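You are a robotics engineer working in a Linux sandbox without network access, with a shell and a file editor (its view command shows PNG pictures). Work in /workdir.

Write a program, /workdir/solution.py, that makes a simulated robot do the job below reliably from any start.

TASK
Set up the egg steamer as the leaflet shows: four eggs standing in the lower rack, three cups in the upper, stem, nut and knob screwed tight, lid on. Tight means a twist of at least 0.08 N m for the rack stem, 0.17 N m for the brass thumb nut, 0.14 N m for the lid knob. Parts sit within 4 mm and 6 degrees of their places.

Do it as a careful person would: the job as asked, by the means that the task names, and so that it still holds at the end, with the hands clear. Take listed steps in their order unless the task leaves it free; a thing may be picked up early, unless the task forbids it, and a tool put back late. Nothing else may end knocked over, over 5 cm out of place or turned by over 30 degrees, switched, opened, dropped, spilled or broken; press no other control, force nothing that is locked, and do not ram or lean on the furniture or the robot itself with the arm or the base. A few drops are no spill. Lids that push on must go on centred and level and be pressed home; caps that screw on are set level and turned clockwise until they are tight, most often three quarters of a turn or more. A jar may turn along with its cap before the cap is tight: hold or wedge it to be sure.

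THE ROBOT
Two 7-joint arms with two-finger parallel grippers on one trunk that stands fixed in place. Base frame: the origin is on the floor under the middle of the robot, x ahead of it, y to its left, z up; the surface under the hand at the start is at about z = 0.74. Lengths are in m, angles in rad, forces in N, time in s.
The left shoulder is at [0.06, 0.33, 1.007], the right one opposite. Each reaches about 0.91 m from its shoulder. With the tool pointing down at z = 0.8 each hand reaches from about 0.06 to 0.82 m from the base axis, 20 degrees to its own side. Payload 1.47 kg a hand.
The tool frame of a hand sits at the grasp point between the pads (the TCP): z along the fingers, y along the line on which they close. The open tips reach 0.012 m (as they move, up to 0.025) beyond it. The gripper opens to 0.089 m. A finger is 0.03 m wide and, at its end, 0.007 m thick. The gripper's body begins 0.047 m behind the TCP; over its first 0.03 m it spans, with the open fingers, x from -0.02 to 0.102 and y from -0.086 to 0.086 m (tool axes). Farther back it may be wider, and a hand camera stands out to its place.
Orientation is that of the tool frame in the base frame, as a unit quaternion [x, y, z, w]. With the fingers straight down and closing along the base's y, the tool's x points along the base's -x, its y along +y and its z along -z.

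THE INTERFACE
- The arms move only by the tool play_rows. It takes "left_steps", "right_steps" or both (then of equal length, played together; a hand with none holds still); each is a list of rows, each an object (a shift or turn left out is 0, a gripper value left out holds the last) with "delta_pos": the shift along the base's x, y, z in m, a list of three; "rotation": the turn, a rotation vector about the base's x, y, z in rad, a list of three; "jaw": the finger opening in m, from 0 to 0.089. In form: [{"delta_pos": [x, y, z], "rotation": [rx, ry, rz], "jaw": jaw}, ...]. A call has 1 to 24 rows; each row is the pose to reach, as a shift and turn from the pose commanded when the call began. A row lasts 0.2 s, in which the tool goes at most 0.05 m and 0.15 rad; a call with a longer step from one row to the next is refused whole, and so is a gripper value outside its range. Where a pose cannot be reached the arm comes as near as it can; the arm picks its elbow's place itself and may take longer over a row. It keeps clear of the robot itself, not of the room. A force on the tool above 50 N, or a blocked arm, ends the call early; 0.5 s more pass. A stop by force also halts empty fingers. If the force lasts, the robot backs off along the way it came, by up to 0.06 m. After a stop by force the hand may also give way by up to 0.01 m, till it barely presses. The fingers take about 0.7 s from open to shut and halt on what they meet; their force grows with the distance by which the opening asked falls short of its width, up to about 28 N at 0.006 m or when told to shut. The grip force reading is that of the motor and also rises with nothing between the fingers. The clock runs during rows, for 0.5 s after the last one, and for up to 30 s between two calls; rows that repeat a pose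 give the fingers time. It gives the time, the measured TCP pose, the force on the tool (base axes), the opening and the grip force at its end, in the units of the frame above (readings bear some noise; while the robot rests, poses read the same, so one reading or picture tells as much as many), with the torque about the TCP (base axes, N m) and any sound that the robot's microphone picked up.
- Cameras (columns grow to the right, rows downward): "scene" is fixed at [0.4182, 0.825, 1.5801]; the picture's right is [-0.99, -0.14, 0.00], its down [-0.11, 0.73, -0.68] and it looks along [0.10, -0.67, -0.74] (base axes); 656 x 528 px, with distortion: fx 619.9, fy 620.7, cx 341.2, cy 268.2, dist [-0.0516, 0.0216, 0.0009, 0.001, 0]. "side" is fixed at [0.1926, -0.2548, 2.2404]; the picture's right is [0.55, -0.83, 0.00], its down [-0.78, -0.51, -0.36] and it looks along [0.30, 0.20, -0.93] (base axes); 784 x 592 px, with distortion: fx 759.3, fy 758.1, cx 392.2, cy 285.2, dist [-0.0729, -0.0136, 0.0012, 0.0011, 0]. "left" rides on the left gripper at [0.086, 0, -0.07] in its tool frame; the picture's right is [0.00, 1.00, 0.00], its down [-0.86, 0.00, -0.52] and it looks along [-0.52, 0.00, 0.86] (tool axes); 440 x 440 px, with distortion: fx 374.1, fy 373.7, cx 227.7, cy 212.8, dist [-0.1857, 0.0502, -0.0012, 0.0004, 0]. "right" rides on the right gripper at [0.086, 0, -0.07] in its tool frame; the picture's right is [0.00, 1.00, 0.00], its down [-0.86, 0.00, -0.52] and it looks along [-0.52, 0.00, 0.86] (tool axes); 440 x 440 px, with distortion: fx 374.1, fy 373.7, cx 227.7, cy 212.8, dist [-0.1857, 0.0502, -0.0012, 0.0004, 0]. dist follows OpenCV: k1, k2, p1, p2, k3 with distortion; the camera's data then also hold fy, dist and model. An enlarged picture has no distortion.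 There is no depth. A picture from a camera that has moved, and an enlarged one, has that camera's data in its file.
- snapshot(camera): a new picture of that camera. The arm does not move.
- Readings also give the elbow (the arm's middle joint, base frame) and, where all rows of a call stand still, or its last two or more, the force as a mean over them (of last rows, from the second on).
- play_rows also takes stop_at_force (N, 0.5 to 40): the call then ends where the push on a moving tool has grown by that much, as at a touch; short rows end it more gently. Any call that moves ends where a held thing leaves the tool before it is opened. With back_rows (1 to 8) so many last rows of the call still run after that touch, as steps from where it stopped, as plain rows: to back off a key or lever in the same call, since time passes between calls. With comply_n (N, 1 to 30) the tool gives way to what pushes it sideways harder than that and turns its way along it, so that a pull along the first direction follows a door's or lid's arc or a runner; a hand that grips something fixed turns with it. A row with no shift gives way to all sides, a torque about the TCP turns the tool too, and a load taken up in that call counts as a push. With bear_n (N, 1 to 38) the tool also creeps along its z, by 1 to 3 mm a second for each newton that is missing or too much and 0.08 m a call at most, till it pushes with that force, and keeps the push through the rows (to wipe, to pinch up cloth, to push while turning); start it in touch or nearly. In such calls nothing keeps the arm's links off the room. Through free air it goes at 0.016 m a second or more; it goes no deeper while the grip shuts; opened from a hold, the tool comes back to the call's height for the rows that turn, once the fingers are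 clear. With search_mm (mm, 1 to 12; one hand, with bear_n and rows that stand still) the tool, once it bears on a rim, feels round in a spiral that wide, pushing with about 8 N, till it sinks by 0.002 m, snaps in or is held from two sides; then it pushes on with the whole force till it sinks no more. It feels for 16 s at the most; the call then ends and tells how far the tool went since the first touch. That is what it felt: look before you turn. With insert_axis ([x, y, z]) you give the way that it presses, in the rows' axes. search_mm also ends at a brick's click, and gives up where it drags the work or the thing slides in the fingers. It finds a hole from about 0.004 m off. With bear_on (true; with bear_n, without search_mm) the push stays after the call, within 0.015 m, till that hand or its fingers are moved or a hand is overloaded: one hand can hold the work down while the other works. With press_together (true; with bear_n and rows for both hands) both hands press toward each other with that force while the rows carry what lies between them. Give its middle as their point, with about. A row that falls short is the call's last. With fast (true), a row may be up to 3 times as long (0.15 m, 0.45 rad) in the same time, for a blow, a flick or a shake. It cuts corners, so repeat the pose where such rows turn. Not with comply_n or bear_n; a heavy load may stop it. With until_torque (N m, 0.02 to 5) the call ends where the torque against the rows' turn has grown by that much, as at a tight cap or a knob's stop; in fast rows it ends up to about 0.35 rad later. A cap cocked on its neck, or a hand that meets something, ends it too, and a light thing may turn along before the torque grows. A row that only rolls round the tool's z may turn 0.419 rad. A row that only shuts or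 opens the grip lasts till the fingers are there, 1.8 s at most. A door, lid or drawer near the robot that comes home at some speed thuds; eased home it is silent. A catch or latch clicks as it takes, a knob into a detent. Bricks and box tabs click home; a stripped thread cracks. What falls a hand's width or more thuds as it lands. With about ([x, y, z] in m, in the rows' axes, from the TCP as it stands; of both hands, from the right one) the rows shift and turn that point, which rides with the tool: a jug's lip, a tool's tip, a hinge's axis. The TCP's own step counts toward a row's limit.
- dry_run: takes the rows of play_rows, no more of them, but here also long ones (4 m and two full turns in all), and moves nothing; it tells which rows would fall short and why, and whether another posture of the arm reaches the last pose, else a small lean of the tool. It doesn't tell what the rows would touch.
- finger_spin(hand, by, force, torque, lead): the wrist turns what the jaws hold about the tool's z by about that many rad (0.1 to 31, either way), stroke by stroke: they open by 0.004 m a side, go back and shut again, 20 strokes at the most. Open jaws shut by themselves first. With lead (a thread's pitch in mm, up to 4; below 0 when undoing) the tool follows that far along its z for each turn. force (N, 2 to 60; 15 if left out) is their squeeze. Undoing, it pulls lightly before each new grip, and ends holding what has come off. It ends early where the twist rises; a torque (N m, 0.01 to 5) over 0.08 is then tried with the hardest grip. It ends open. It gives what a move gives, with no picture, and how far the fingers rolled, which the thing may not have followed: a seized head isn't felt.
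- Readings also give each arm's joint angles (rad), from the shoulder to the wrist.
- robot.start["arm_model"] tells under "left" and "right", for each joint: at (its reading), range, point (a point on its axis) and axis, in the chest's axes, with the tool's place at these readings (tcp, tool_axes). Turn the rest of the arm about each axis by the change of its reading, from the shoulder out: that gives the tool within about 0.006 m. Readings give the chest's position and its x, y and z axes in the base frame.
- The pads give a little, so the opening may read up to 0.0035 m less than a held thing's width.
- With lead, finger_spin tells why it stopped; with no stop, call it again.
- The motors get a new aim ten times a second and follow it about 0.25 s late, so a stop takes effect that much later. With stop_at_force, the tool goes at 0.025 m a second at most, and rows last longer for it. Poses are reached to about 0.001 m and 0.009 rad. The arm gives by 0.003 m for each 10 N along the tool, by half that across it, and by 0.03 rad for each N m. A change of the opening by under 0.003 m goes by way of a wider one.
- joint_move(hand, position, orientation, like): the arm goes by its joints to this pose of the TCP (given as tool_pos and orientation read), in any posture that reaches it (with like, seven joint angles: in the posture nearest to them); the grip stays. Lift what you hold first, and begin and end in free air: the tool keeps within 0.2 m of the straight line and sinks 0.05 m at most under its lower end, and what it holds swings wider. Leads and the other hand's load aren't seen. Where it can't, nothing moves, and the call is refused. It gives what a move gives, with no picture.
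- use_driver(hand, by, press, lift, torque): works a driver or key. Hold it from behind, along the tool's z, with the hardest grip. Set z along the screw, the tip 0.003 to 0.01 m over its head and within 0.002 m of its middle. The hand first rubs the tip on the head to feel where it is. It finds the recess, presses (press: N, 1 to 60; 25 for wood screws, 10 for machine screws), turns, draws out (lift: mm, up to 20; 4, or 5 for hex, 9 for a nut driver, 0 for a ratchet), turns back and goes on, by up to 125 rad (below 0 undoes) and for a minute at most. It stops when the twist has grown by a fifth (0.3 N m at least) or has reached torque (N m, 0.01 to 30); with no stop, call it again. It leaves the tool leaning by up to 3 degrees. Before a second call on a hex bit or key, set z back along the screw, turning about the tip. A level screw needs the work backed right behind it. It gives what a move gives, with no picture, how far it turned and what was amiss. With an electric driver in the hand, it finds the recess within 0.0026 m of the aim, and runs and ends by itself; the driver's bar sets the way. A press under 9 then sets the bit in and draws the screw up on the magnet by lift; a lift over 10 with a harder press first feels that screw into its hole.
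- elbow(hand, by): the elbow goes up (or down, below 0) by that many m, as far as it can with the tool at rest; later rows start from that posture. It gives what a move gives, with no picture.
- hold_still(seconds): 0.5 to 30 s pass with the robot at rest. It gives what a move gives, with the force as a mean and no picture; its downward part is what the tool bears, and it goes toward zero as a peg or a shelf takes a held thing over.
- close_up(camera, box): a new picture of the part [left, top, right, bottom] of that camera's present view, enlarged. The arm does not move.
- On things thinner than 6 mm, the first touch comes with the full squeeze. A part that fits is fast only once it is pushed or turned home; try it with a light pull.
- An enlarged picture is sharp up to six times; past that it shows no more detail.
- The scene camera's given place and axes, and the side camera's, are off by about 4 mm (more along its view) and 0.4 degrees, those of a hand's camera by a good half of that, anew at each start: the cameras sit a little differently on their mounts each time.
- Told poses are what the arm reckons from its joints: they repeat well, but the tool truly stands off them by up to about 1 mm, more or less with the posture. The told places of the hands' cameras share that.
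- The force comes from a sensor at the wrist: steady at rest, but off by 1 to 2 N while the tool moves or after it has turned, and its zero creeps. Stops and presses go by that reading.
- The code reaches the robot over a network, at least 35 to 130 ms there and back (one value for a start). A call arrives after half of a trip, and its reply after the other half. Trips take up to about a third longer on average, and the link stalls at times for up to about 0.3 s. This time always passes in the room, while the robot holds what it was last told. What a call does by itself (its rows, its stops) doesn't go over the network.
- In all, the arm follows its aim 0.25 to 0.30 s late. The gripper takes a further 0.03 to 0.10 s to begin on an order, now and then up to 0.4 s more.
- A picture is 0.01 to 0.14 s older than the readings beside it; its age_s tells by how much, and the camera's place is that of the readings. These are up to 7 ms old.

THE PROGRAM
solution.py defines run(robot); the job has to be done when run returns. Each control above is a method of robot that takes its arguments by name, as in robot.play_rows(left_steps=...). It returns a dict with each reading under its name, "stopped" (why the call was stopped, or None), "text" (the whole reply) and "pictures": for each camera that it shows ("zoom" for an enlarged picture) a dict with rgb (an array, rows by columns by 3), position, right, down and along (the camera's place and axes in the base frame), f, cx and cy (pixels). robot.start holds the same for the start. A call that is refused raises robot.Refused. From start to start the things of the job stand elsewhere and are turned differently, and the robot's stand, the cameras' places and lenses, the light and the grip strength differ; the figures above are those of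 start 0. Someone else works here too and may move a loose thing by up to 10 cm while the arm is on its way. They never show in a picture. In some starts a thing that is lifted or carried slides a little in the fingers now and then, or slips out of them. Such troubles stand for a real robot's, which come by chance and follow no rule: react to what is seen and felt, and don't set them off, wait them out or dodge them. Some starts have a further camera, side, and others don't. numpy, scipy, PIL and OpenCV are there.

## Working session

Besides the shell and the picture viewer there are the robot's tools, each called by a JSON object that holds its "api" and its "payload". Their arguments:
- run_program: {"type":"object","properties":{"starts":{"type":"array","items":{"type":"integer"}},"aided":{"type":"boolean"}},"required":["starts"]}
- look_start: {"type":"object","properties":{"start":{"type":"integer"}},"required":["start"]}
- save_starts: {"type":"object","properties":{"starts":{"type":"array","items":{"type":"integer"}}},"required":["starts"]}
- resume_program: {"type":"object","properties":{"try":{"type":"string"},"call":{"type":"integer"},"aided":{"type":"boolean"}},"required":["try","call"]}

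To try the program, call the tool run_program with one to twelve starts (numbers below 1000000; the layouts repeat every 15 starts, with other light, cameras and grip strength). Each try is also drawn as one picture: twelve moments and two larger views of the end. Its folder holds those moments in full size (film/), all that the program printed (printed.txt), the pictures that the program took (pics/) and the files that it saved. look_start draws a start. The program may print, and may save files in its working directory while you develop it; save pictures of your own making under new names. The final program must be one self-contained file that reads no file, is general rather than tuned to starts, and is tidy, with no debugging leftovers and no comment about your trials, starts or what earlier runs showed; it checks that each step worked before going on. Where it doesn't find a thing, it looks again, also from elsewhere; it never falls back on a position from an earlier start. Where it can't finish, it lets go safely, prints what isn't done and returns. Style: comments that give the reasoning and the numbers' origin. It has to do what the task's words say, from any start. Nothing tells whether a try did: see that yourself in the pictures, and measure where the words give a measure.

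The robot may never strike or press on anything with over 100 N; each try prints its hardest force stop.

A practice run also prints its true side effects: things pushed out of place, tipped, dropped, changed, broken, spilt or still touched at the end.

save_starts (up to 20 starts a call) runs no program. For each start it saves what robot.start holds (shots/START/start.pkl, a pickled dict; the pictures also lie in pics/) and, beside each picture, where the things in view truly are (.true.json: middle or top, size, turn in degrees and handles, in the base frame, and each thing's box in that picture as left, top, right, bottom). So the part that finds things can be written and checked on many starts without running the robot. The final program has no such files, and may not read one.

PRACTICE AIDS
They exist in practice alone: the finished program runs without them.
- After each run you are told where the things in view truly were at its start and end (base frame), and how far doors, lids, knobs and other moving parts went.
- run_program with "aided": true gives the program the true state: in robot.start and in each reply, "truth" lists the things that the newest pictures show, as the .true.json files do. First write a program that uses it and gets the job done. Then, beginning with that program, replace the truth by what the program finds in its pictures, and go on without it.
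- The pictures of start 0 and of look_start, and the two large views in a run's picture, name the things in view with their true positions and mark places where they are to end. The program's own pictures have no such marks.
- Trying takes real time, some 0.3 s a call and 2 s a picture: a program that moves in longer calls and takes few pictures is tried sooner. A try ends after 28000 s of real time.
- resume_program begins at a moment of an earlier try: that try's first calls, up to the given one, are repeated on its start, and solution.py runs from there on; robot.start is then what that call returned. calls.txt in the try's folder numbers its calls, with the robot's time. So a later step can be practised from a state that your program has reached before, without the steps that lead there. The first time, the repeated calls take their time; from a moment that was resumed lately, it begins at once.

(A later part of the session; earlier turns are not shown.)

```bash
cd /workdir && cat dev/src/25_scene.py dev/src/30_arm.py
```

```text
# ---------------------------------------------------------------------------------------------------------------
# The table: what stands on it, and how high things reach over each spot.
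# ---------------------------------------------------------------------------------------------------------------

TABLE = 0.74
AREA = np.array([[0.2, -0.78], [1.08, 0.78]])  # all that the arms can reach of the table
CELL = 1.5 * MM
MARGINS = np.array([1.5, 3, 4.5, 6, 9, 12, 16.5, 21]) * MM  # kept to the sides, and with each of them, above:
HEADROOMS = np.array([1, 1, 1, 4, 6, 9, 12, 18]) * MM
FOUND, SURE = 0.4, 0.55  # parts score 0.5 to 0.9 where they are, and wood, trays and cloth up to 0.3
NEEDED = {POT: 1, EGG_RACK: 1, CUP_RACK: 1, RING: 1, LID: 1, CUP: 3, EGG: 4, NUT: 1, KNOB: 1, STEM: 1}


def cells(points):
    index = ((points[..., :2] - AREA[0]) / CELL).round().astype(int)
    index = np.clip(index, 0, ((AREA[1] - AREA[0]) / CELL).astype(int))
    return index[..., 0], index[..., 1]


def disc(radius):
    return cv2.getStructuringElement(cv2.MORPH_ELLIPSE, (2 * round(radius / CELL) + 1,) * 2)


class Relief:
    """The height of the highest thing over each spot, and the same with everything widened by each of MARGINS. What is
    above it can always leave straight upward."""

    def __init__(self, heights):
        self.heights = heights
        self.widened = np.array([cv2.dilate(heights, disc(margin)) + np.float32(headroom)
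                                 for margin, headroom in zip(MARGINS, HEADROOMS)])

    def lack(self, points, margins):
        """How much the points must rise to be clear, each by its margin (an index into MARGINS)."""
        return (self.widened[(margins,) + cells(points)] - points[..., 2]).max(-1)


class Scene:
    def __init__(self):
        self.things = []
        self.clutter = np.zeros(((AREA[1] - AREA[0]) / CELL).astype(int) + 1, np.float32)
        self.known = np.zeros(self.clutter.shape, bool)

    def all(self, shape):
        return [thing for thing in self.things if thing.shape is shape]

    def besides(self, *left_out):
        return [thing for thing in self.things if thing not in left_out]

    def floor(self, point):
        on_tray = any(TRAY.covers(tray.pose.into(point)) for tray in self.all(TRAY))
        return TABLE + TRAY_FLOOR * on_tray

    def resting(self, shape, point, tilt=0.0, heading=0.0):
        """The part with its middle over the point, tipped toward `heading`, lying on the table or a tray."""
        if isinstance(shape, Board):
            return upright(np.r_[point[:2], TABLE], heading)
        pose = Pose(np.zeros(3), turn(UP * heading) @ turn([0, tilt, 0]))
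        pose = pose.shifted(np.r_[point[:2], 0] - pose.out(shape.middle))
        return pose.shifted(UP * (self.floor(pose.out(shape.middle)) - shape.lowest(pose)))

    def relief(self, without=(), clutter=1.0):
        heights = TABLE + clutter * self.clutter
        for thing in self.besides(*without):
            points = thing.pose.out(thing.shape.skin(0.8 * CELL))
            points = points[np.argsort(points[:, 2])]
            index = cells(points)
            heights[index] = np.maximum(heights[index], points[:, 2])
        return Relief(heights.astype(np.float32))

    def scan(self, shape, views, places, step, tilt, heading):
        """How well the outline matches at each place. It is drawn anew for every 10 cm, as the perspective changes."""
        scores = np.zeros(len(places))
        tiles = (places[:, :2] / max(0.1, shape.radius)).round() @ [1, 100]
        for tile in np.unique(tiles):
            these = tiles == tile
            centre = places[these].mean(0)
            scores[these] = match(shape, self.resting(shape, centre, tilt, heading), places[these] - centre, views, step,
                                  plain=True)
        return scores

    def taken(self, shape, places, others):
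        """Where the part would stand in something else, or off the table."""
        taken = self.clutter[cells(places)] > (0 if shape is STEM else 0.03)
        for other in others:
            if type(other.shape) is type(shape) and (shape, other.shape) != (EGG, EGG_HOLDER):
                taken |= np.linalg.norm((places - other.middle)[:, :2], axis=1) < 0.8 * (shape.radius + other.shape.radius)
            elif other.shape is LEAFLET:
                taken |= LEAFLET.covers(other.pose.into(places))
        return taken

    def spots(self, shape, views, others, count, near=None, within=1.0, lying=False):
        """The `count` likeliest poses of the part, by its outline and by its colour if it has one."""
        step = 2.5 * MM if shape.radius < 0.03 else 5 * MM if shape.radius < 0.1 else 10 * MM
        near = AREA.mean(0) if near is None else near[:2]
        low, high = np.maximum(near - within, AREA[0]), np.minimum(near + within, AREA[1])
        places = grid(np.arange(low[0], high[0], step), np.arange(low[1], high[1], step), [0.0])
        places = places[~self.taken(shape, places, others)]
        tinted = np.zeros(len(places)) if shape.tint else np.ones(len(places))
        for view in views if shape.tint else ():
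            pixels = view.project(places + UP * (TABLE + 0.7 * shape.height))
            index = np.clip(pixels, 0, view.size - 1).astype(int)
            size = min(shape.radius, 0.04) / view.pixel_size(view.on_plane([view.centre], TABLE)[0])
            tint = view.tint(shape.tint) * (view.blocked == 0)
            if shape is STEM:  # grey like the trays and seen nearly end on, but it glints
                tint = tint * view.specks(5 * size)
            blurred = cv2.GaussianBlur(tint, (0, 0), 0.4 * size)
            tinted = np.maximum(tinted, blurred[index[:, 1], index[:, 0]] * view.shows(pixels))
        places, tinted = places[tinted > 0.4], tinted[tinted > 0.4]
        ways = [(0.0, heading) for heading in (span(8 * DEG, 4 * DEG) if isinstance(shape, Board) else [0.0])]
        if lying:
            ways += [(tilt, heading) for tilt in shape.rests for heading in np.arange(24) * np.pi / 12]
        scores = np.array([self.scan(shape, views, places, step, *way) for way in ways]) * tinted
        found = []
        while len(found) < count and len(places) and scores.max() > 0:
            way, place = np.unravel_index(scores.argmax(), scores.shape)
            found.append(self.resting(shape, places[place], *ways[way]))
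            scores[:, np.linalg.norm(places - places[place], axis=1) < max(0.02, 0.4 * shape.radius)] = -1
        return found

    def standing(self, shape, pose, views, others=(), slack=6 * MM):
        """Fits a part that stands upright within `slack` of the pose."""
        if isinstance(shape, Board):
            return fit(shape, pose, views, (10, 10, 0, 0, 0, 3), others)
        step = max(slack / 5, 1.2 * MM)
        pose = best_match(shape, [pose], grid(span(slack, step), span(slack, step), [0.0]), views, step, others, True)[0]
        give = 2 if shape in (EGG, EGG_RACK) else 0  # these may stand in a holder or on a tray's edge
        thing = fit(shape, pose, views, (4, 4, give, 0, 0, 0), others, plain=True)
        if shape.folds:
            turns = [thing.pose.turned(turn(UP * yaw)) for yaw in span(np.pi / shape.folds, 4 * DEG)]
            pose = best_match(shape, turns, np.zeros((1, 3)), views, 4 * MM)[0]
            thing = fit(shape, pose, views, (2, 2, give, give / 2, give / 2, 3), others)
        return thing

    def fallen(self, shape, point, views, others=(), slack=12 * MM):
        """Fits the part lying near the point in any of the ways that it can."""
        poses = [self.resting(shape, point, tilt, heading) for tilt in shape.rests
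                 for heading in (np.arange(16) * np.pi / 8 if tilt < 3 else [0.0])]
        step = max(slack / 8, 2 * MM)
        shifts = grid(span(slack, step), span(slack, step), [0.0])
        poses = best_match(shape, poses, shifts, showing(views, shape, poses[0], 2), step, others, keep=5)
        return max((fit(shape, pose, views, (4, 4, 3, 15, 15, 15), others) for pose in poses), key=lambda t: t.score)

    def posed(self, shape, pose, views, others=(), slack=6 * MM, lying=True):
        """The part as it stands or, if that fits the pictures clearly better, as it lies."""
        thing = self.standing(shape, self.resting(shape, pose.out(shape.middle), 0, pose.yaw), views, others, slack)
        if lying and len(shape.rests) and thing.score < 0.8:
            fallen = self.fallen(shape, pose.out(shape.middle), views, others)
            if fallen.score > thing.score + 0.08 and fallen.pose.tilt > 12 * DEG:
                return fallen
        return thing

    def refit(self, thing, views):
        """The thing as close views show it, which is mostly within some millimetres of how it was last seen."""
        shape, others = thing.shape, self.besides(thing)
        found = self.standing(shape, thing.pose, views, others)
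        if shape is EGG or found.pose.tilt > 10 * DEG:
            tipped = fit(shape, found.pose, views, (3, 3, 3, 10, 10, 10), others)
            found = tipped if tipped.pose.tilt > 3 * DEG or found.pose.tilt > 0 else found
        if found.score < 0.7:
            anew = self.posed(shape, thing.pose, views, others, 15 * MM)
            found = anew if anew.score > found.score + 0.05 else found
        return found

    def take_in(self, views, wanted, least=FOUND):
        """Finds the wanted numbers of things, those that fit best first, so that each explains away its likenesses."""
        found = [self.posed(shape, pose, views, self.things, lying=shape is not STEM)
                 for shape, count in wanted.items() if len(self.all(shape)) < count
                 for pose in self.spots(shape, views, self.things, count + (9 if shape is STEM else 4))]
        for thing in sorted(found, key=lambda thing: -thing.score):
            if (thing.score > least and len(self.all(thing.shape)) < wanted[thing.shape]
                    and not self.taken(thing.shape, thing.middle[None], self.things)[0]):
                self.things.append(thing)
        return found

    def map_clutter(self, views):
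        """What is neither wood nor a known thing is a cloth or the like, or lies beyond the table. A crumpled cloth is
        taken to rise from 10 mm at its hem, as steeply as 1.5 to 1, up to 60 mm."""
        places = grid(*(AREA[0, k] + CELL * np.arange(self.clutter.shape[k]) for k in (0, 1)), [TABLE + 0.01])
        seen, wooden = np.zeros((2, len(places)), bool)
        for view in views:
            pixels = view.project(places)
            index = np.clip(pixels, 0, view.size - 1).astype(int)
            off = view.chroma[index[:, 1], index[:, 0]] - view.wood
            seen |= view.shows(pixels)
            wooden |= view.shows(pixels) & (off.sum(1) > -0.28)  # yellow and brown things count as wood here
        self.known = seen.reshape(self.clutter.shape)
        strange = (seen & ~wooden).reshape(self.clutter.shape) & (self.relief(clutter=0).widened[5] < TABLE + HEADROOMS[5] + MM)
        strange = cv2.morphologyEx(strange.astype(np.uint8), cv2.MORPH_CLOSE, disc(4 * MM))
        _, labels = cv2.connectedComponents(cv2.morphologyEx(strange, cv2.MORPH_OPEN, disc(7 * MM)))
        inside = cv2.distanceTransform((labels > 0).astype(np.uint8), cv2.DIST_L2, 3) * CELL
        large = np.unique(labels[inside > 0.022])  # wider than the knob
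        self.clutter = np.minimum(0.01 + 1.5 * inside, 0.06).astype(np.float32) * np.isin(labels, large)

    def survey(self, views):
        found = self.take_in(views, {TRAY: 2, LEAFLET: 1}, 0.3)
        found += self.take_in(views, {shape: count for shape, count in NEEDED.items() if shape.radius > 0.05})
        self.mounts = align(views, [thing for thing in self.things if thing.shape in NEEDED])
        self.map_clutter(views)
        for view, leaflet in itertools.product(views, self.all(LEAFLET)):
            view.block(leaflet.pose.out(LEAFLET.corners))  # it has pictures of the parts on it
        found += self.take_in(views, {CUP: 3, EGG: 4, NUT: 1, KNOB: 1, EGG_HOLDER: 4})
        found += self.take_in(views, {STEM: 1}, 0.2)
        return found
# ---------------------------------------------------------------------------------------------------------------
# The arms.
# ---------------------------------------------------------------------------------------------------------------

OPEN = 0.089
ROW_SHIFT, ROW_TURN = 0.047, 0.14  # a little under what a row may do
# Where a hand's camera sits on the tool, as the robot's description gives it.
CAMERA = Pose([0.0857, 0, -0.0699],
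              Rotation.from_matrix([[0, -0.8557, -0.5175], [1, 0, 0], [0, -0.5175, 0.8557]]).as_matrix())
STRAIGHT_DOWN = np.arcsin(0.5175)  # with this lean of the tool its camera looks straight down


def tool_axes(heading, lean=0.0):
    """The tool pointing down with its camera toward `heading`, then leaning its fingers that way."""
    return turn(UP * heading) @ turn([0, -lean, 0]) @ np.diag([1.0, -1.0, -1.0])


def tool_heading(pose):
    return heading_of((swing(pose.axis, -UP) @ pose.R)[:, 0])


def tip_reach(width):
    """How far the fingertips stand beyond the TCP. They swing on links 55 mm long, which lie 35.5 mm out and 42 mm
    forward when the hand is open and the tips 12 mm beyond it."""
    return 0.012 + np.sqrt(0.055 ** 2 - (0.0355 - (OPEN - width) / 2) ** 2) - 0.042


class Pads:
    """The edges of the two pads that the hand's camera sees sharply: their tips and their far sides."""
    middle = np.zeros(3)

    def __init__(self, width):
        tip, sides = tip_reach(width), (-width / 2, width / 2)
        self.points = np.array([[x * MM, y, tip - 1 * MM] for y in sides for x in np.linspace(-10, 10, 14)]
                               + [[-15 * MM, y, tip - z * MM] for y in sides for z in np.linspace(6, 28, 14)])

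    def edges(self, *_):
        return self.points, np.repeat(np.eye(3)[[0, 2]], 28, 0)


class Arm:
    def __init__(self, robot, side):
        self.robot, self.side, self.sign = robot, side, 1 if side == "left" else -1
        start = robot.start
        chest = Pose(start["chest position"], np.transpose(start["chest axes"]))
        self.shoulder = chest.out(start["arm_model"][side]["point"][1])
        self.mount, self.wood, self.parked = Pose(np.zeros(3)), None, False
        self.load = None  # what it holds, posed in the tool's frame
        self.read(start)

    def read(self, reply):
        def reading(name):
            return np.array(reply[f"{self.side}_{name}"], float)

        self.pose = Pose(reading("tool_pos"), Rotation.from_quat(reading("orientation")).as_matrix())
        self.force, self.torque, self.joints = reading("force"), reading("ft_torque"), reading("joint angles")
        self.width, self.squeeze = float(reading("gripper_width")), float(reading("gripper_force"))
        return reply

    def bearing(self, point):
        return heading_of(point - self.shoulder)

    def posture(self, pose):
        """With the elbow up: the stretch from shoulder to wrist, and about the angles of the last three joints (twist,
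        bend, roll). By the arm model the wrist lies 247 mm behind the TCP and 76 mm beside the tool's axis, the links
        span 298 and 351 mm, and the forearm's axis dips 0.22 rad below its link."""
        way = pose.out([0, 0, -0.247]) - self.shoulder
        way -= 0.076 * unit(way - (way @ pose.axis) * pose.axis)
        stretch, bearing = np.linalg.norm(way), heading_of(way)
        dip = np.arccos(min((stretch ** 2 + 0.351 ** 2 - 0.298 ** 2) / (2 * 0.351 * stretch), 1))
        dip += 0.22 - np.arcsin(way[2] / stretch)
        x, y, z = (np.cos(dip) * level(bearing) - np.sin(dip) * UP) @ pose.R
        hinge = unit(pose.R @ [y, -x, 0])
        return stretch, np.arccos(np.clip(hinge @ level(bearing + np.pi / 2), -1, 1)), np.arccos(z), np.arctan2(y, x)

    def roll(self, pose):
        """Zero with the camera turned away from the shoulder, and growing anticlockwise."""
        return self.posture(pose)[3]

    def sweep(self, a, b):
        """The move from a to b as a function of its share. The hand turns the way round that its last joint can, and
        keeps its lean relative to itself, so a thing that is upright at both ends is upright between them."""
        change = tool_heading(b) - tool_heading(a)
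        rough = self.roll(b) - self.roll(a) + self.bearing(b.p) - self.bearing(a.p)
        change = rough + wrap(change - rough)
        unturned = b.turned(turn(-UP * change))
        return lambda share: a.toward(unturned, share).turned(turn(UP * change * share))

    def paced(self, a, b, shift=ROW_SHIFT):
        """The rows' poses from a to b. The first and last steps are halved, which eases the start and the stop."""
        sweep, count = self.sweep(a, b), 1
        while True:
            shares = np.r_[0, (np.arange(count - 1) + 0.5) / max(count - 1, 1), 1]
            poses = [sweep(share) for share in shares]
            size = max(max(np.linalg.norm(q.p - p.p) / shift, np.linalg.norm(turn_of(q.R @ p.R.T)) / ROW_TURN)
                       for p, q in zip(poses, poses[1:]))
            if size <= 1:
                return poses[1:]
            count = max(count + 1, int((count - 1) * size))

    def rows(self, poses, jaw=None):
        return [{"delta_pos": (pose.p - self.pose.p).tolist(), "rotation": turn_of(pose.R @ self.pose.R.T).tolist(),
                 **({} if jaw is None else {"jaw": float(np.clip(jaw, 0, OPEN))})} for pose in poses]

    def play(self, rows, **options):
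        return self.read(self.robot.play_rows(**{self.side + "_steps": rows}, **options))

    def move(self, *stops, jaw=None, shift=ROW_SHIFT, **options):
        """Goes through the poses. Gives why it was stopped, or None."""
        poses = [pose for a, b in zip((self.pose,) + stops, stops) for pose in self.paced(a, b, shift)]
        while True:
            stopped = self.play(self.rows(poses[:24], jaw), **options)["stopped"]
            if stopped or len(poses) <= 24:
                return stopped
            poses = self.paced(self.pose, poses[24], shift) + poses[25:]

    def grip(self, width):
        self.play([{"jaw": float(np.clip(width, 0, OPEN))}])

    def lower(self, goal, entry, force):
        """Goes down till it touches, 4 mm past the goal at most, and gives how far above the goal that was. A stop takes
        a quarter of a second, so the rows shorten to 2 mm where the parts begin to engage and to 1 mm at the end."""
        now = self.pose.p[2] - goal.p[2]
        heights = np.r_[np.arange(now - 0.04, entry + 4 * MM, -0.04), np.arange(entry + 4 * MM, 3.5 * MM, -2 * MM),
                        np.arange(3, -5, -1) * MM]
        poses = [goal.shifted(UP * height) for height in heights if height < now]
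        while poses and not self.play(self.rows(poses[:24]), stop_at_force=force)["stopped"]:
            poses = poses[24:]
        return self.pose.p[2] - goal.p[2]

    def off(self, pose):
        """How far the tool is from the pose; 1 degree counts as 1 mm."""
        return max(np.linalg.norm(pose.p - self.pose.p), np.linalg.norm(turn_of(pose.R @ self.pose.R.T)) * MM / DEG)

    def unfold(self, pose):
        """Goes by the joints into the plain posture, elbow up and wrist straight, which has room to all sides."""
        like = [-self.bearing(pose.p), 0, 0, 2.0, 0, 1.2, 0]
        self.read(self.robot.joint_move(hand=self.side, position=pose.p.tolist(), like=like,
                                        orientation=Rotation.from_matrix(pose.R).as_quat().tolist()))

    def view_of(self, picture):
        """The picture's own place for the camera wanders by a millimetre with the posture, the tool's reading does not;
        its axes are the finer ones. So the camera is hung on the tool's place and the picture's axes."""
        view = View(picture, self.wood)
        view.side = self.side
        view.tool = Pose(self.pose.p, view.told.R @ CAMERA.R.T)
        view.told = view.tool @ CAMERA
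        view.camera = view.told @ self.mount
        return view

    def look(self):
        view = self.view_of(self.robot.snapshot(camera=self.side)["pictures"][self.side])
        for box, _ in finger_boxes(self.width):
            view.block(view.tool.out(grid(*(box + np.sign(box - box[:, ::-1]) * MM))))
        return view

    def calibrate(self, picture):
        """The camera sits some millimetres off its nominal place. The pads are at a known place in the tool, so their
        edges in one picture with the hand open tell by how much."""
        view, pads = self.view_of(picture), Pads(self.width)
        edges = Edges(view, pads, view.tool, 30)
        trials = np.array(list(itertools.product(np.arange(-8, 8.1, 0.75), np.arange(-6, 6.1, 0.4),
                                                 np.arange(-11, 11.1, 0.75)))) * MM @ CAMERA.R
        slopes = np.stack([edges.moved(view.tool, view.told @ Pose(1e-4 * way)) for way in np.eye(3)], 1) / 1e-4
        table = edges.support(np.arange(-30, 30.1, 0.5)[:, None] * np.ones(edges.count), 1.5)
        index = np.clip(((trials @ slopes.T + 30) * 2).round().astype(int), 0, 120)
        self.mount = Pose(trials[table[index, np.arange(edges.count)].mean(1).argmax()])
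        for reach, widths in ((5, (2, 2, 1.5)), (3, (1, 1, 0.8))):
            view.camera = view.told @ self.mount
            edges = Edges(view, pads, view.tool, reach)
            self.mount = settle(lambda mount: [(edges, edges.moved(view.tool, view.told @ mount))], self.mount,
                                lambda mount, step: mount.shifted(step), np.full(3, 5 * MM), widths)[0]
```

```bash
cd /workdir && cat dev/src/35_plan.py dev/src/40_job.py
```

```text
# ---------------------------------------------------------------------------------------------------------------
# Choosing how to hold a part: the same hold has to fit where it lies and where it goes.
# ---------------------------------------------------------------------------------------------------------------

GAPS = np.array([3.5, 6, 10]) * MM  # between a pad and the part, where it is tight, fair and roomy
WIDE = len(MARGINS) - 1
HEADINGS = np.arange(24) * np.pi / 12
LONGEST, MOST_ROLL = 0.638, 2.65  # a little short of the straight arm and of the last joint's stops


def finger_boxes(width):
    """Pad, rib and three steps of the links, as ranges along the tool's axes (mm; out from the pad's face and back from
    its tip), each with the index of its margin. They are measured in pictures that one hand took of the other."""
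    half, tip = width / 2 / MM, tip_reach(width) / MM
    finger = [((-15, 15), (0, 7), (-38, 0), 0), ((-8.5, 8.5), (7, 14), (-40, -11), 0), ((-16, 16), (0, 24), (-53, -40), 2),
              ((-16, 16), (0, 38), (-66, -53), 2), ((-16, 16), (0, min(52, 86 - half)), (-85, -66), 2)]
    return [(np.array([x, side * np.add(y, half), np.add(z, tip)]) * MM, margin)
            for x, y, z, margin in finger for side in (-1, 1)]


# The palm, the body, its plug, the camera with its strut, the flange, and the wrist, which may bulge to any side.
BODY_BOXES = [(np.array(box) * MM, margin) for *box, margin in (
    ((-22, 28), (-52, 52), (-80, -47), 3), ((-37, 37), (-52, 52), (-148, -80), 3), ((-55, -32), (-16, 16), (-118, -80), 3),
    ((73, 107), (-14, 14), (-98, -63), 3), ((28, 73), (-12, 12), (-98, -66), 3), ((-38, 38), (-38, 38), (-178, -148), 4),
    ((-90, 90), (-90, 90), (-240, -235), 5))]


@functools.lru_cache(None)
def hand_points(*widths):
    """Points on the hand at these openings, and their margins. They lie closely enough that no wall, widened by that
    margin, slips between them."""
    points, margins = [], []
    for box, margin in BODY_BOXES + [box for width in widths for box in finger_boxes(width)]:
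        counts = np.ceil(np.abs(box[:, 1] - box[:, 0]) / (2 * MARGINS[margin] + 2 * MM)).astype(int) + 1
        filled = grid(*(np.linspace(*ends, count) for ends, count in zip(box, counts)))
        points.append(filled[np.isclose(filled[..., None], box).any((1, 2))])
        margins.append(np.full(len(points[-1]), margin))
    return np.vstack(points), np.concatenate(margins)


def room(tools, width, relief):
    """For each pose of the tool: the index of the widest of GAPS by which it can open there, or -1. The margins grow
    with the gap."""
    result = np.full(len(tools), -1)
    for index, gap in enumerate(GAPS):
        points, margins = hand_points(width, width + 2 * gap)
        for k in np.flatnonzero(result == index - 1):
            result[k] += relief.lack(tools[k].out(points), margins + index) <= 0
    return result


def strain(arm, tool):
    """How awkward the pose is for this arm, where 1 is about as bad as 15 degrees of lean; infinite if it can't, or would
    come near the other hand. A nearly straight wrist whips round at small moves, and a wrist far out to the side takes
    the arm toward the wall."""
    stretch, twist, bend, roll = arm.posture(tool)
    stretch = max(stretch, arm.posture(tool.shifted(0.08 * UP))[0])  # it has to come from above
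    across, outside = -arm.sign * tool.p[1], arm.sign * tool.out([0, 0, -0.247])[1]
    if stretch > LONGEST or across > 0.2 or abs(roll) > MOST_ROLL or twist > 2:
        return np.inf
    return (ramp(stretch, LONGEST - 0.025, LONGEST) + 3 * ramp(-stretch, -0.3, -0.15) + 4 * ramp(-bend, -0.4, -0.1)
            + 2 * ramp(across, 0, 0.2) + 5 * ramp(outside, 0.48, 0.58) + 0.15 * roll ** 2
            + angle_between(tool.axis, -UP) / (15 * DEG) + 10 * abs(tool.R[2, 1]))


def costs(arms, tools, width, relief):
    """For each arm and pose of the tool its cost, and for each pose its gap."""
    cost = np.array([[strain(arm, tool) for tool in tools] for arm in arms])
    fits, usable = np.full(len(tools), -1), np.flatnonzero(np.isfinite(cost).any(0))
    fits[usable] = room([tools[k] for k in usable], width, relief)
    return cost + np.array([3, 1, 0, np.inf])[fits], GAPS[fits]


class Place:
    """Where a part goes: `offset` in the frame of the thing that carries it. `entry` is how far above that it begins to
    engage, and `thread` how much of this is left to the thread."""

    def __init__(self, on, offset, entry=0.0, thread=0.0, yaw=0.0):
        self.on, self.offset, self.entry, self.thread, self.yaw = on, np.array(offset), entry * MM, thread * MM, yaw

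    @property
    def pose(self):
        return upright(self.on.pose.out(self.offset), self.yaw)


class Plan:
    """An arm, and its tool's poses and the pads' gaps for taking the thing and for setting it down at the place."""

    def __init__(self, cost, arm, thing, place, tools, gaps):
        self.cost, self.arm, self.thing, self.place = cost, arm, thing, place
        self.take, self.put = tools
        self.take_opening, self.put_opening = thing.shape.grip.width + 2 * np.array(gaps)
        self.held = self.take.inverse() @ thing.pose
        self.aim = self.put @ self.held
        self.rest = self.aim.p - place.pose.p  # zero unless it is left tipped


def holds(shape, leans):
    """The ways to hold the upright part, the best first: their cost, lean, and the tool's pose in the part's frame. A
    leaning pad's lower corner would hit the ground, so the part may also be held toward that corner."""
    grip, found = shape.grip, []
    for lean, offset, (rank, depth), wall in itertools.product(leans, (0, 5, 9), enumerate(grip.depths),
                                                               {grip.wall, -grip.wall}):
        axes = tool_axes(0, lean)
        tool = Pose([0, wall, grip.height] - axes @ [-np.sign(lean) * offset * MM, 0, tip_reach(grip.width) - depth], axes)
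        if (lean or not offset) and tool.out(hand_points(grip.width)[0])[:, 2].min() >= grip.floor:
            found.append((0.7 * rank + (offset / 7) ** 2, lean, tool))
    return sorted(found, key=lambda hold: hold[0] + abs(hold[1]) / (15 * DEG))


def plan_move(arms, thing, place, relief, final, limit=np.inf):
    """The cheapest way, if it costs less than `limit`, to take the thing and stand it at the place. A fallen thing may
    need more turning than one hold allows; at a place that isn't final it may then be left partly righted."""
    shape, best = thing.shape, None
    frame = Pose(thing.pose.p, swing(UP, thing.pose.axis) @ turn(UP * heading_of(thing.pose.axis)))
    goal = upright(place.pose.p, frame.yaw + place.yaw - thing.pose.yaw)
    shifts = np.arange(len(HEADINGS))
    barred = np.where((shifts - shifts[:, None]) * shape.folds % len(HEADINGS), np.inf, 0)  # a rack's holes have places
    most = 37.5 * DEG if final else 52.5 * DEG + thing.pose.tilt
    for base, lean, hold in holds(shape, span(most, 7.5 * DEG)):
        left = lean - np.clip(lean, -30 * DEG, 52.5 * DEG)
        if left and (final or abs(left) > thing.pose.tilt - 30 * DEG):
            continue
        base += abs(left) / (5 * DEG)
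        if base + abs(lean - left) / (15 * DEG) >= limit:
            continue
        takes = [frame @ upright([0, 0, 0], heading) @ hold for heading in HEADINGS]
        take_cost, take_gaps = costs(arms, takes, shape.grip.width, relief)
        if base + take_cost.min() >= limit:
            continue
        tipped = Pose(np.zeros(3)).turned(turn([0, left, 0]), shape.middle)
        tipped = tipped.shifted(-UP * shape.lowest(tipped))
        puts = [goal @ upright([0, 0, 0], heading) @ tipped @ hold for heading in HEADINGS]
        put_cost, put_gaps = costs(arms, puts, shape.grip.width, relief)
        total = base + take_cost[:, :, None] + put_cost[:, None, :] + barred
        total += np.array([0.5 * arm.parked for arm in arms])[:, None, None]
        a, i, j = np.unravel_index(total.argmin(), total.shape)
        if total[a, i, j] < limit:
            limit = total[a, i, j]
            best = Plan(limit, arms[a], thing, place, (takes[i], puts[j]), (take_gaps[i], put_gaps[j]))
    return best
# ---------------------------------------------------------------------------------------------------------------
# The job.
# ---------------------------------------------------------------------------------------------------------------

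POKES = [np.zeros(3)] + [radius * MM * level(heading * DEG) for radius, step in ((2, 60), (4, 40))
                         for heading in np.arange(0, 360, step)]


class Setback(Exception):
    """A step went wrong in a way that a fresh look and another go may mend."""


def viewpoint(point, distance, axes):
    """The tool's pose that has the point in the middle of its camera's picture."""
    return Pose(point - axes @ (CAMERA.p + distance * CAMERA.axis), axes)


class Job:
    def __init__(self, robot):
        self.arms = [Arm(robot, side) for side in ("left", "right")]
        for arm in self.arms:
            arm.calibrate(robot.start["pictures"][arm.side])
        self.scene = Scene()
        self.built = []  # the pot, and all that has its place in it

    # Moving -----------------------------------------------------------------------------------------------------

    def lack(self, arm, pose, relief, opening):
        points = hand_points(round(arm.width, 2), round(opening, 2))[0]
        if arm.load:
            points = np.vstack([points, arm.load.pose.out(arm.load.shape.skin(0.01))])
        return relief.lack(pose.out(points), WIDE)

    def go(self, arm, *stops, **options):
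        stopped = arm.move(*stops, **options)
        if stopped:
            raise Setback(stopped)

    def travel(self, arm, goal, opening=None):
        """Goes to the goal, or as far above it as is clear of everything. It leaves straight upward and flies no higher
        than it must, so that what slips doesn't fall far."""
        relief = self.scene.relief()
        path = [arm.pose] + arm.paced(arm.pose, goal, 0.04)
        needed = np.array([pose.p[2] + self.lack(arm, pose, relief, opening or arm.width) for pose in path])
        end = goal.shifted(UP * max(needed[-1] - goal.p[2], 0))
        needed = np.max([needed, np.r_[needed[1:], 0], np.r_[0, needed[:-1]]], 0)
        needed = np.minimum(np.maximum.accumulate(needed), np.maximum.accumulate(needed[::-1])[::-1])
        path = [pose.shifted(UP * max(height - pose.p[2], 0)) for pose, height in zip(path, needed)]
        arm.parked = False
        if path[0].p[2] > arm.pose.p[2] + 3 * MM:
            self.go(arm, path[0], shift=0.02)
        self.go(arm, *path[1:], end, jaw=opening)
        if arm.off(end) > 3 * MM:
            self.go(arm, end)
        if arm.off(end) > 3 * MM:
            raise Setback(f"the {arm.side} arm falls short")

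    def station(self, arm):
        """Where an idle hand waits: out of the other's way, with the pot in its view."""
        return Pose([0.50, arm.sign * 0.33, 1.0], tool_axes(arm.sign * 110 * DEG, -25 * DEG))

    def other(self, arm):
        return self.arms[1 - self.arms.index(arm)]

    def park(self, arm):
        if not arm.parked:
            self.travel(arm, self.station(arm), OPEN)
            arm.parked = True

    # Looking ----------------------------------------------------------------------------------------------------

    def overview(self):
        """Pictures of the whole table from 0.4 m above it, each hand taking its own side."""
        views = []
        for arm in self.arms:
            for k, (x, y, lean) in enumerate(((0.50, 0.45, 22), (0.62, 0.42, 43), (0.62, 0.14, 43), (0.50, 0.09, 22),
                                              (0.54, 0.27, 22))):
                pose = Pose([x, arm.sign * y, 1.075], tool_axes(0, lean * DEG))
                if k == 0:
                    arm.unfold(pose)
                else:
                    self.go(arm, pose, jaw=OPEN)
                views.append(arm.look())
            self.go(arm, self.station(arm))
            arm.parked = True
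            views.append(arm.look())
        return views

    def survey(self):
        views = self.overview()
        self.scene.survey(views)
        for arm in self.arms:
            arm.mount = self.scene.mounts[arm.side]
            arm.wood = np.median([view.wood for view in views if view.side == arm.side], 0)
        self.built = self.scene.all(POT)

    def look_at(self, arm, thing, like, views=()):
        """A close view of the thing with the tool turned about `like` that, and from another side than `views`."""
        self.park(self.other(arm))
        relief, shape = self.scene.relief(), thing.shape
        others = [other for other in self.scene.besides(thing) if other.apart(thing) < 0.2]

        def cost(pose):
            sight = pose.R @ CAMERA.axis
            alike = sum(10 * ramp(-angle_between(sight, view.camera.axis), -40 * DEG, -20 * DEG) for view in views)
            return 0.3 * strain(arm, pose) + np.linalg.norm(turn_of(pose.R @ like.T)) + alike

        def hindrance(pose):
            top = thing.pose.out(shape.skin(shape.radius / 2))
            top = top[top[:, 2] > thing.middle[2]]
            hidden = np.any([other.shape.hides(other.pose.into(top), other.pose.into(pose.out(CAMERA.p)))
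                             for other in others], 0) if shape.radius < 0.05 else 0
            return 4 * np.mean(hidden) + max(self.lack(arm, pose, relief, OPEN), 0) / 0.01

        poses = [viewpoint(thing.middle, 0.15 + 1.3 * shape.radius, tool_axes(heading, lean * DEG))
                 for heading in HEADINGS for lean in (0, 15, 30, 45)]
        poses = sorted(((cost(pose), pose) for pose in poses), key=lambda pair: pair[0])[:24]
        self.travel(arm, min(poses, key=lambda pair: pair[0] + hindrance(pair[1]))[1], OPEN)
        return arm.look()

    def examine(self, arm, thing, like):
        """Looks closely where the thing was last seen, and puts its pose right."""
        views = [self.look_at(arm, thing, like)]
        found = self.scene.refit(thing, views)
        if thing.shape is EGG or found.pose.tilt > 10 * DEG or found.score < SURE:
            views.append(self.look_at(arm, thing, like, views))
            found = self.scene.refit(thing, views)
        if found.score < FOUND:
            self.scene.things.remove(thing)
            raise Setback(f"the {thing.shape.name} isn't where it was")
        thing.pose, thing.score = found.pose, found.score
        return views

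    def check_hold(self, arm, view):
        """The pads centre a part between them; along them it may sit anywhere, and may have slid."""
        shape, pose = arm.load.shape, view.tool @ arm.load.pose
        shifts = grid(span(4.5 * MM, 1.5 * MM), [0.0], np.arange(-3, 12.1, 1.5) * MM) @ view.tool.R.T
        poses = pose, best_match(shape, [pose], shifts, [view], 1.5 * MM)[0]
        found = max((fit(shape, pose, [view], (2, 1, 2, 0.7, 1.5, 1.5), axes=view.tool.R) for pose in poses),
                    key=lambda thing: thing.score)
        if found.score < 0.25:
            raise Setback(f"the {shape.name} isn't in the hand as it should be")
        arm.load.pose = view.tool.inverse() @ found.pose

    # Handling ---------------------------------------------------------------------------------------------------

    def stops(self, thing, relief):
        """Places to stand the thing for a better hold: a free holder for an egg, else the bare table near the robot."""
        holders = [Place(holder, UP * 3 * MM) for holder in self.scene.all(EGG_HOLDER) if thing.shape is EGG
                   and all(egg.apart(holder) > 0.03 for egg in self.scene.all(EGG))]
        bare = (relief.heights < TABLE + MM) & self.scene.known
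        clear = cv2.distanceTransform(bare.astype(np.uint8), cv2.DIST_L2, 3) * CELL - thing.shape.radius
        spots = grid(np.arange(0.34, 0.7, 0.01), span(0.5, 0.01), [TABLE])
        spots = spots[clear[cells(spots)] > 0.015]
        merit = np.minimum(clear[cells(spots)], 0.05) - 0.05 * np.linalg.norm(spots - self.built[0].pose.p, axis=1)
        merit -= 0.02 * np.linalg.norm(spots - thing.middle, axis=1)
        return holders + [Place(Thing(None, Pose(spot)), np.zeros(3)) for spot in spots[np.argsort(-merit)[:1]]]

    def choose(self, thing, place, handled):
        """The plan for the thing: straight to its place or, where that is far more awkward, to a stop on the way. A cloth
        is soft and its height is a guess, so the hand may come closer to it if nothing else will do."""
        for clutter in (1.0, 0.5, 0.1):
            relief = self.scene.relief([thing], clutter)
            plan = plan_move(self.arms, thing, place, relief, True)
            if not plan or (plan.cost > 6 and not handled):
                for stop in self.stops(thing, relief):
                    better = plan_move(self.arms, thing, stop, relief, False, plan.cost - 3.5 if plan else np.inf)
                    if better:
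                        return better
            if plan:
                return plan
        raise Setback(f"no hold for the {thing.shape.name}")

    def take(self, plan):
        arm, thing, grip = plan.arm, plan.thing, plan.thing.shape.grip
        self.park(self.other(arm))
        self.travel(arm, plan.take, plan.take_opening)
        self.go(arm, plan.take, stop_at_force=4)
        arm.grip(grip.width - 2.5 * MM if grip.gentle else 0)
        if abs(arm.width - grip.width + MM) > 3 * MM:
            raise Setback(f"the fingers missed the {thing.shape.name}")
        arm.load = Thing(thing.shape, arm.pose.inverse() @ thing.pose)
        self.scene.things.remove(thing)

    def aimed(self, plan):
        """The tool's pose that sets the part on its place, now that it is known how it sits in the hand."""
        held, folds = plan.arm.load.pose, plan.thing.shape.folds
        pose = plan.put @ held
        pose = pose.turned(swing(pose.axis, plan.aim.axis))
        if folds:
            pose = pose.turned(turn(UP * wrap(plan.place.yaw - pose.yaw, 2 * np.pi / folds)))
        return Pose(plan.place.pose.p + plan.rest, pose.R) @ held.inverse()

    def put(self, plan):
        arm, thing, place = plan.arm, plan.thing, plan.place
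        self.travel(arm, plan.put.shifted(UP * (place.entry + 0.035)))
        view = arm.look()
        self.check_hold(arm, view)
        if place.on.shape:
            held = Thing(thing.shape, view.tool @ arm.load.pose)
            found = fit(place.on.shape, place.on.pose, [view], (2, 2, 0, 0, 0, 1), self.scene.besides(place.on) + [held])
            if found.score > FOUND:
                place.on.pose = found.pose
        tool = self.aimed(plan)
        for aside in POKES if place.entry else POKES[:1]:
            self.go(arm, Pose([*(tool.p + aside)[:2], arm.pose.p[2]], tool.R))
            height = arm.lower(tool.shifted(aside), place.entry, 2.5 if thing.shape.grip.gentle else 4)
            if place.thread + 2 * MM < height < place.entry - 2 * MM:
                height = arm.lower(tool.shifted(aside), place.entry, 6)
            if height < max(place.entry - 2 * MM, 2.5 * MM):
                break
            self.go(arm, arm.pose.shifted(UP * 5 * MM))
        arm.grip(plan.put_opening)
        thing.pose = Pose([*(arm.pose @ arm.load.pose).p[:2], place.pose.p[2] + place.thread], (arm.pose @ arm.load.pose).R)
        arm.load = None
        self.scene.things.append(thing)

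    def let_go(self):
        for arm in self.arms:
            if arm.load:
                raise RuntimeError("holding")

    def sits(self, arm, thing, place):
        views = self.examine(arm, thing, arm.pose.R)
        found = fit(thing.shape, thing.pose, views, (3, 3, 2, 3, 3, 3), self.scene.besides(thing))
        return True

    def bring(self, shape, place):
        handled = False
        for _ in range(4):
            try:
                loose = [thing for thing in self.scene.all(shape) if thing not in self.built]
                thing = min(loose, key=lambda thing: thing.pose.tilt + thing.apart(place.on))
                plan = self.choose(thing, place, handled)
                self.examine(plan.arm, thing, plan.take.R)
                plan = self.choose(thing, place, handled)
                self.take(plan)
                self.put(plan)
                handled = True
                if plan.place is place and self.sits(plan.arm, thing, place):
                    self.built.append(thing)
                    return thing
            except Setback as setback:
                print(setback)
                self.let_go()
        raise RuntimeError(shape.name)

    def screw(self, thing, torque):
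        pass

    def assemble(self):
        pot = self.built[0]
        yaw = wrap(pot.pose.yaw, np.pi)
        rack = self.bring(EGG_RACK, Place(pot, UP * 5 * MM, yaw=yaw))
        stem = self.bring(STEM, Place(rack, UP * 40.5 * MM, entry=11, thread=3))
        self.screw(stem, 0.08)
        for hole in EGG_RACK.hole_centres():
            self.bring(EGG, Place(rack, hole - UP * 9.6 * MM))
        ring = self.bring(RING, Place(pot, UP * 46 * MM, entry=6))
        upper = self.bring(CUP_RACK, Place(stem, UP * 51.8 * MM, entry=25, yaw=yaw))
        self.screw(self.bring(NUT, Place(upper, UP * 16 * MM, entry=9, thread=3)), 0.17)
        for hole in CUP_RACK.hole_centres():
            self.bring(CUP, Place(upper, hole - UP * 15.5 * MM))
        lid = self.bring(LID, Place(ring, UP * 72 * MM, entry=6))
        self.screw(self.bring(KNOB, Place(lid, UP * 31 * MM, entry=11, thread=3)), 0.14)


def run(robot):
    job = Job(robot)
    job.survey()
    job.assemble()
    for arm in job.arms:
        job.park(arm)
```

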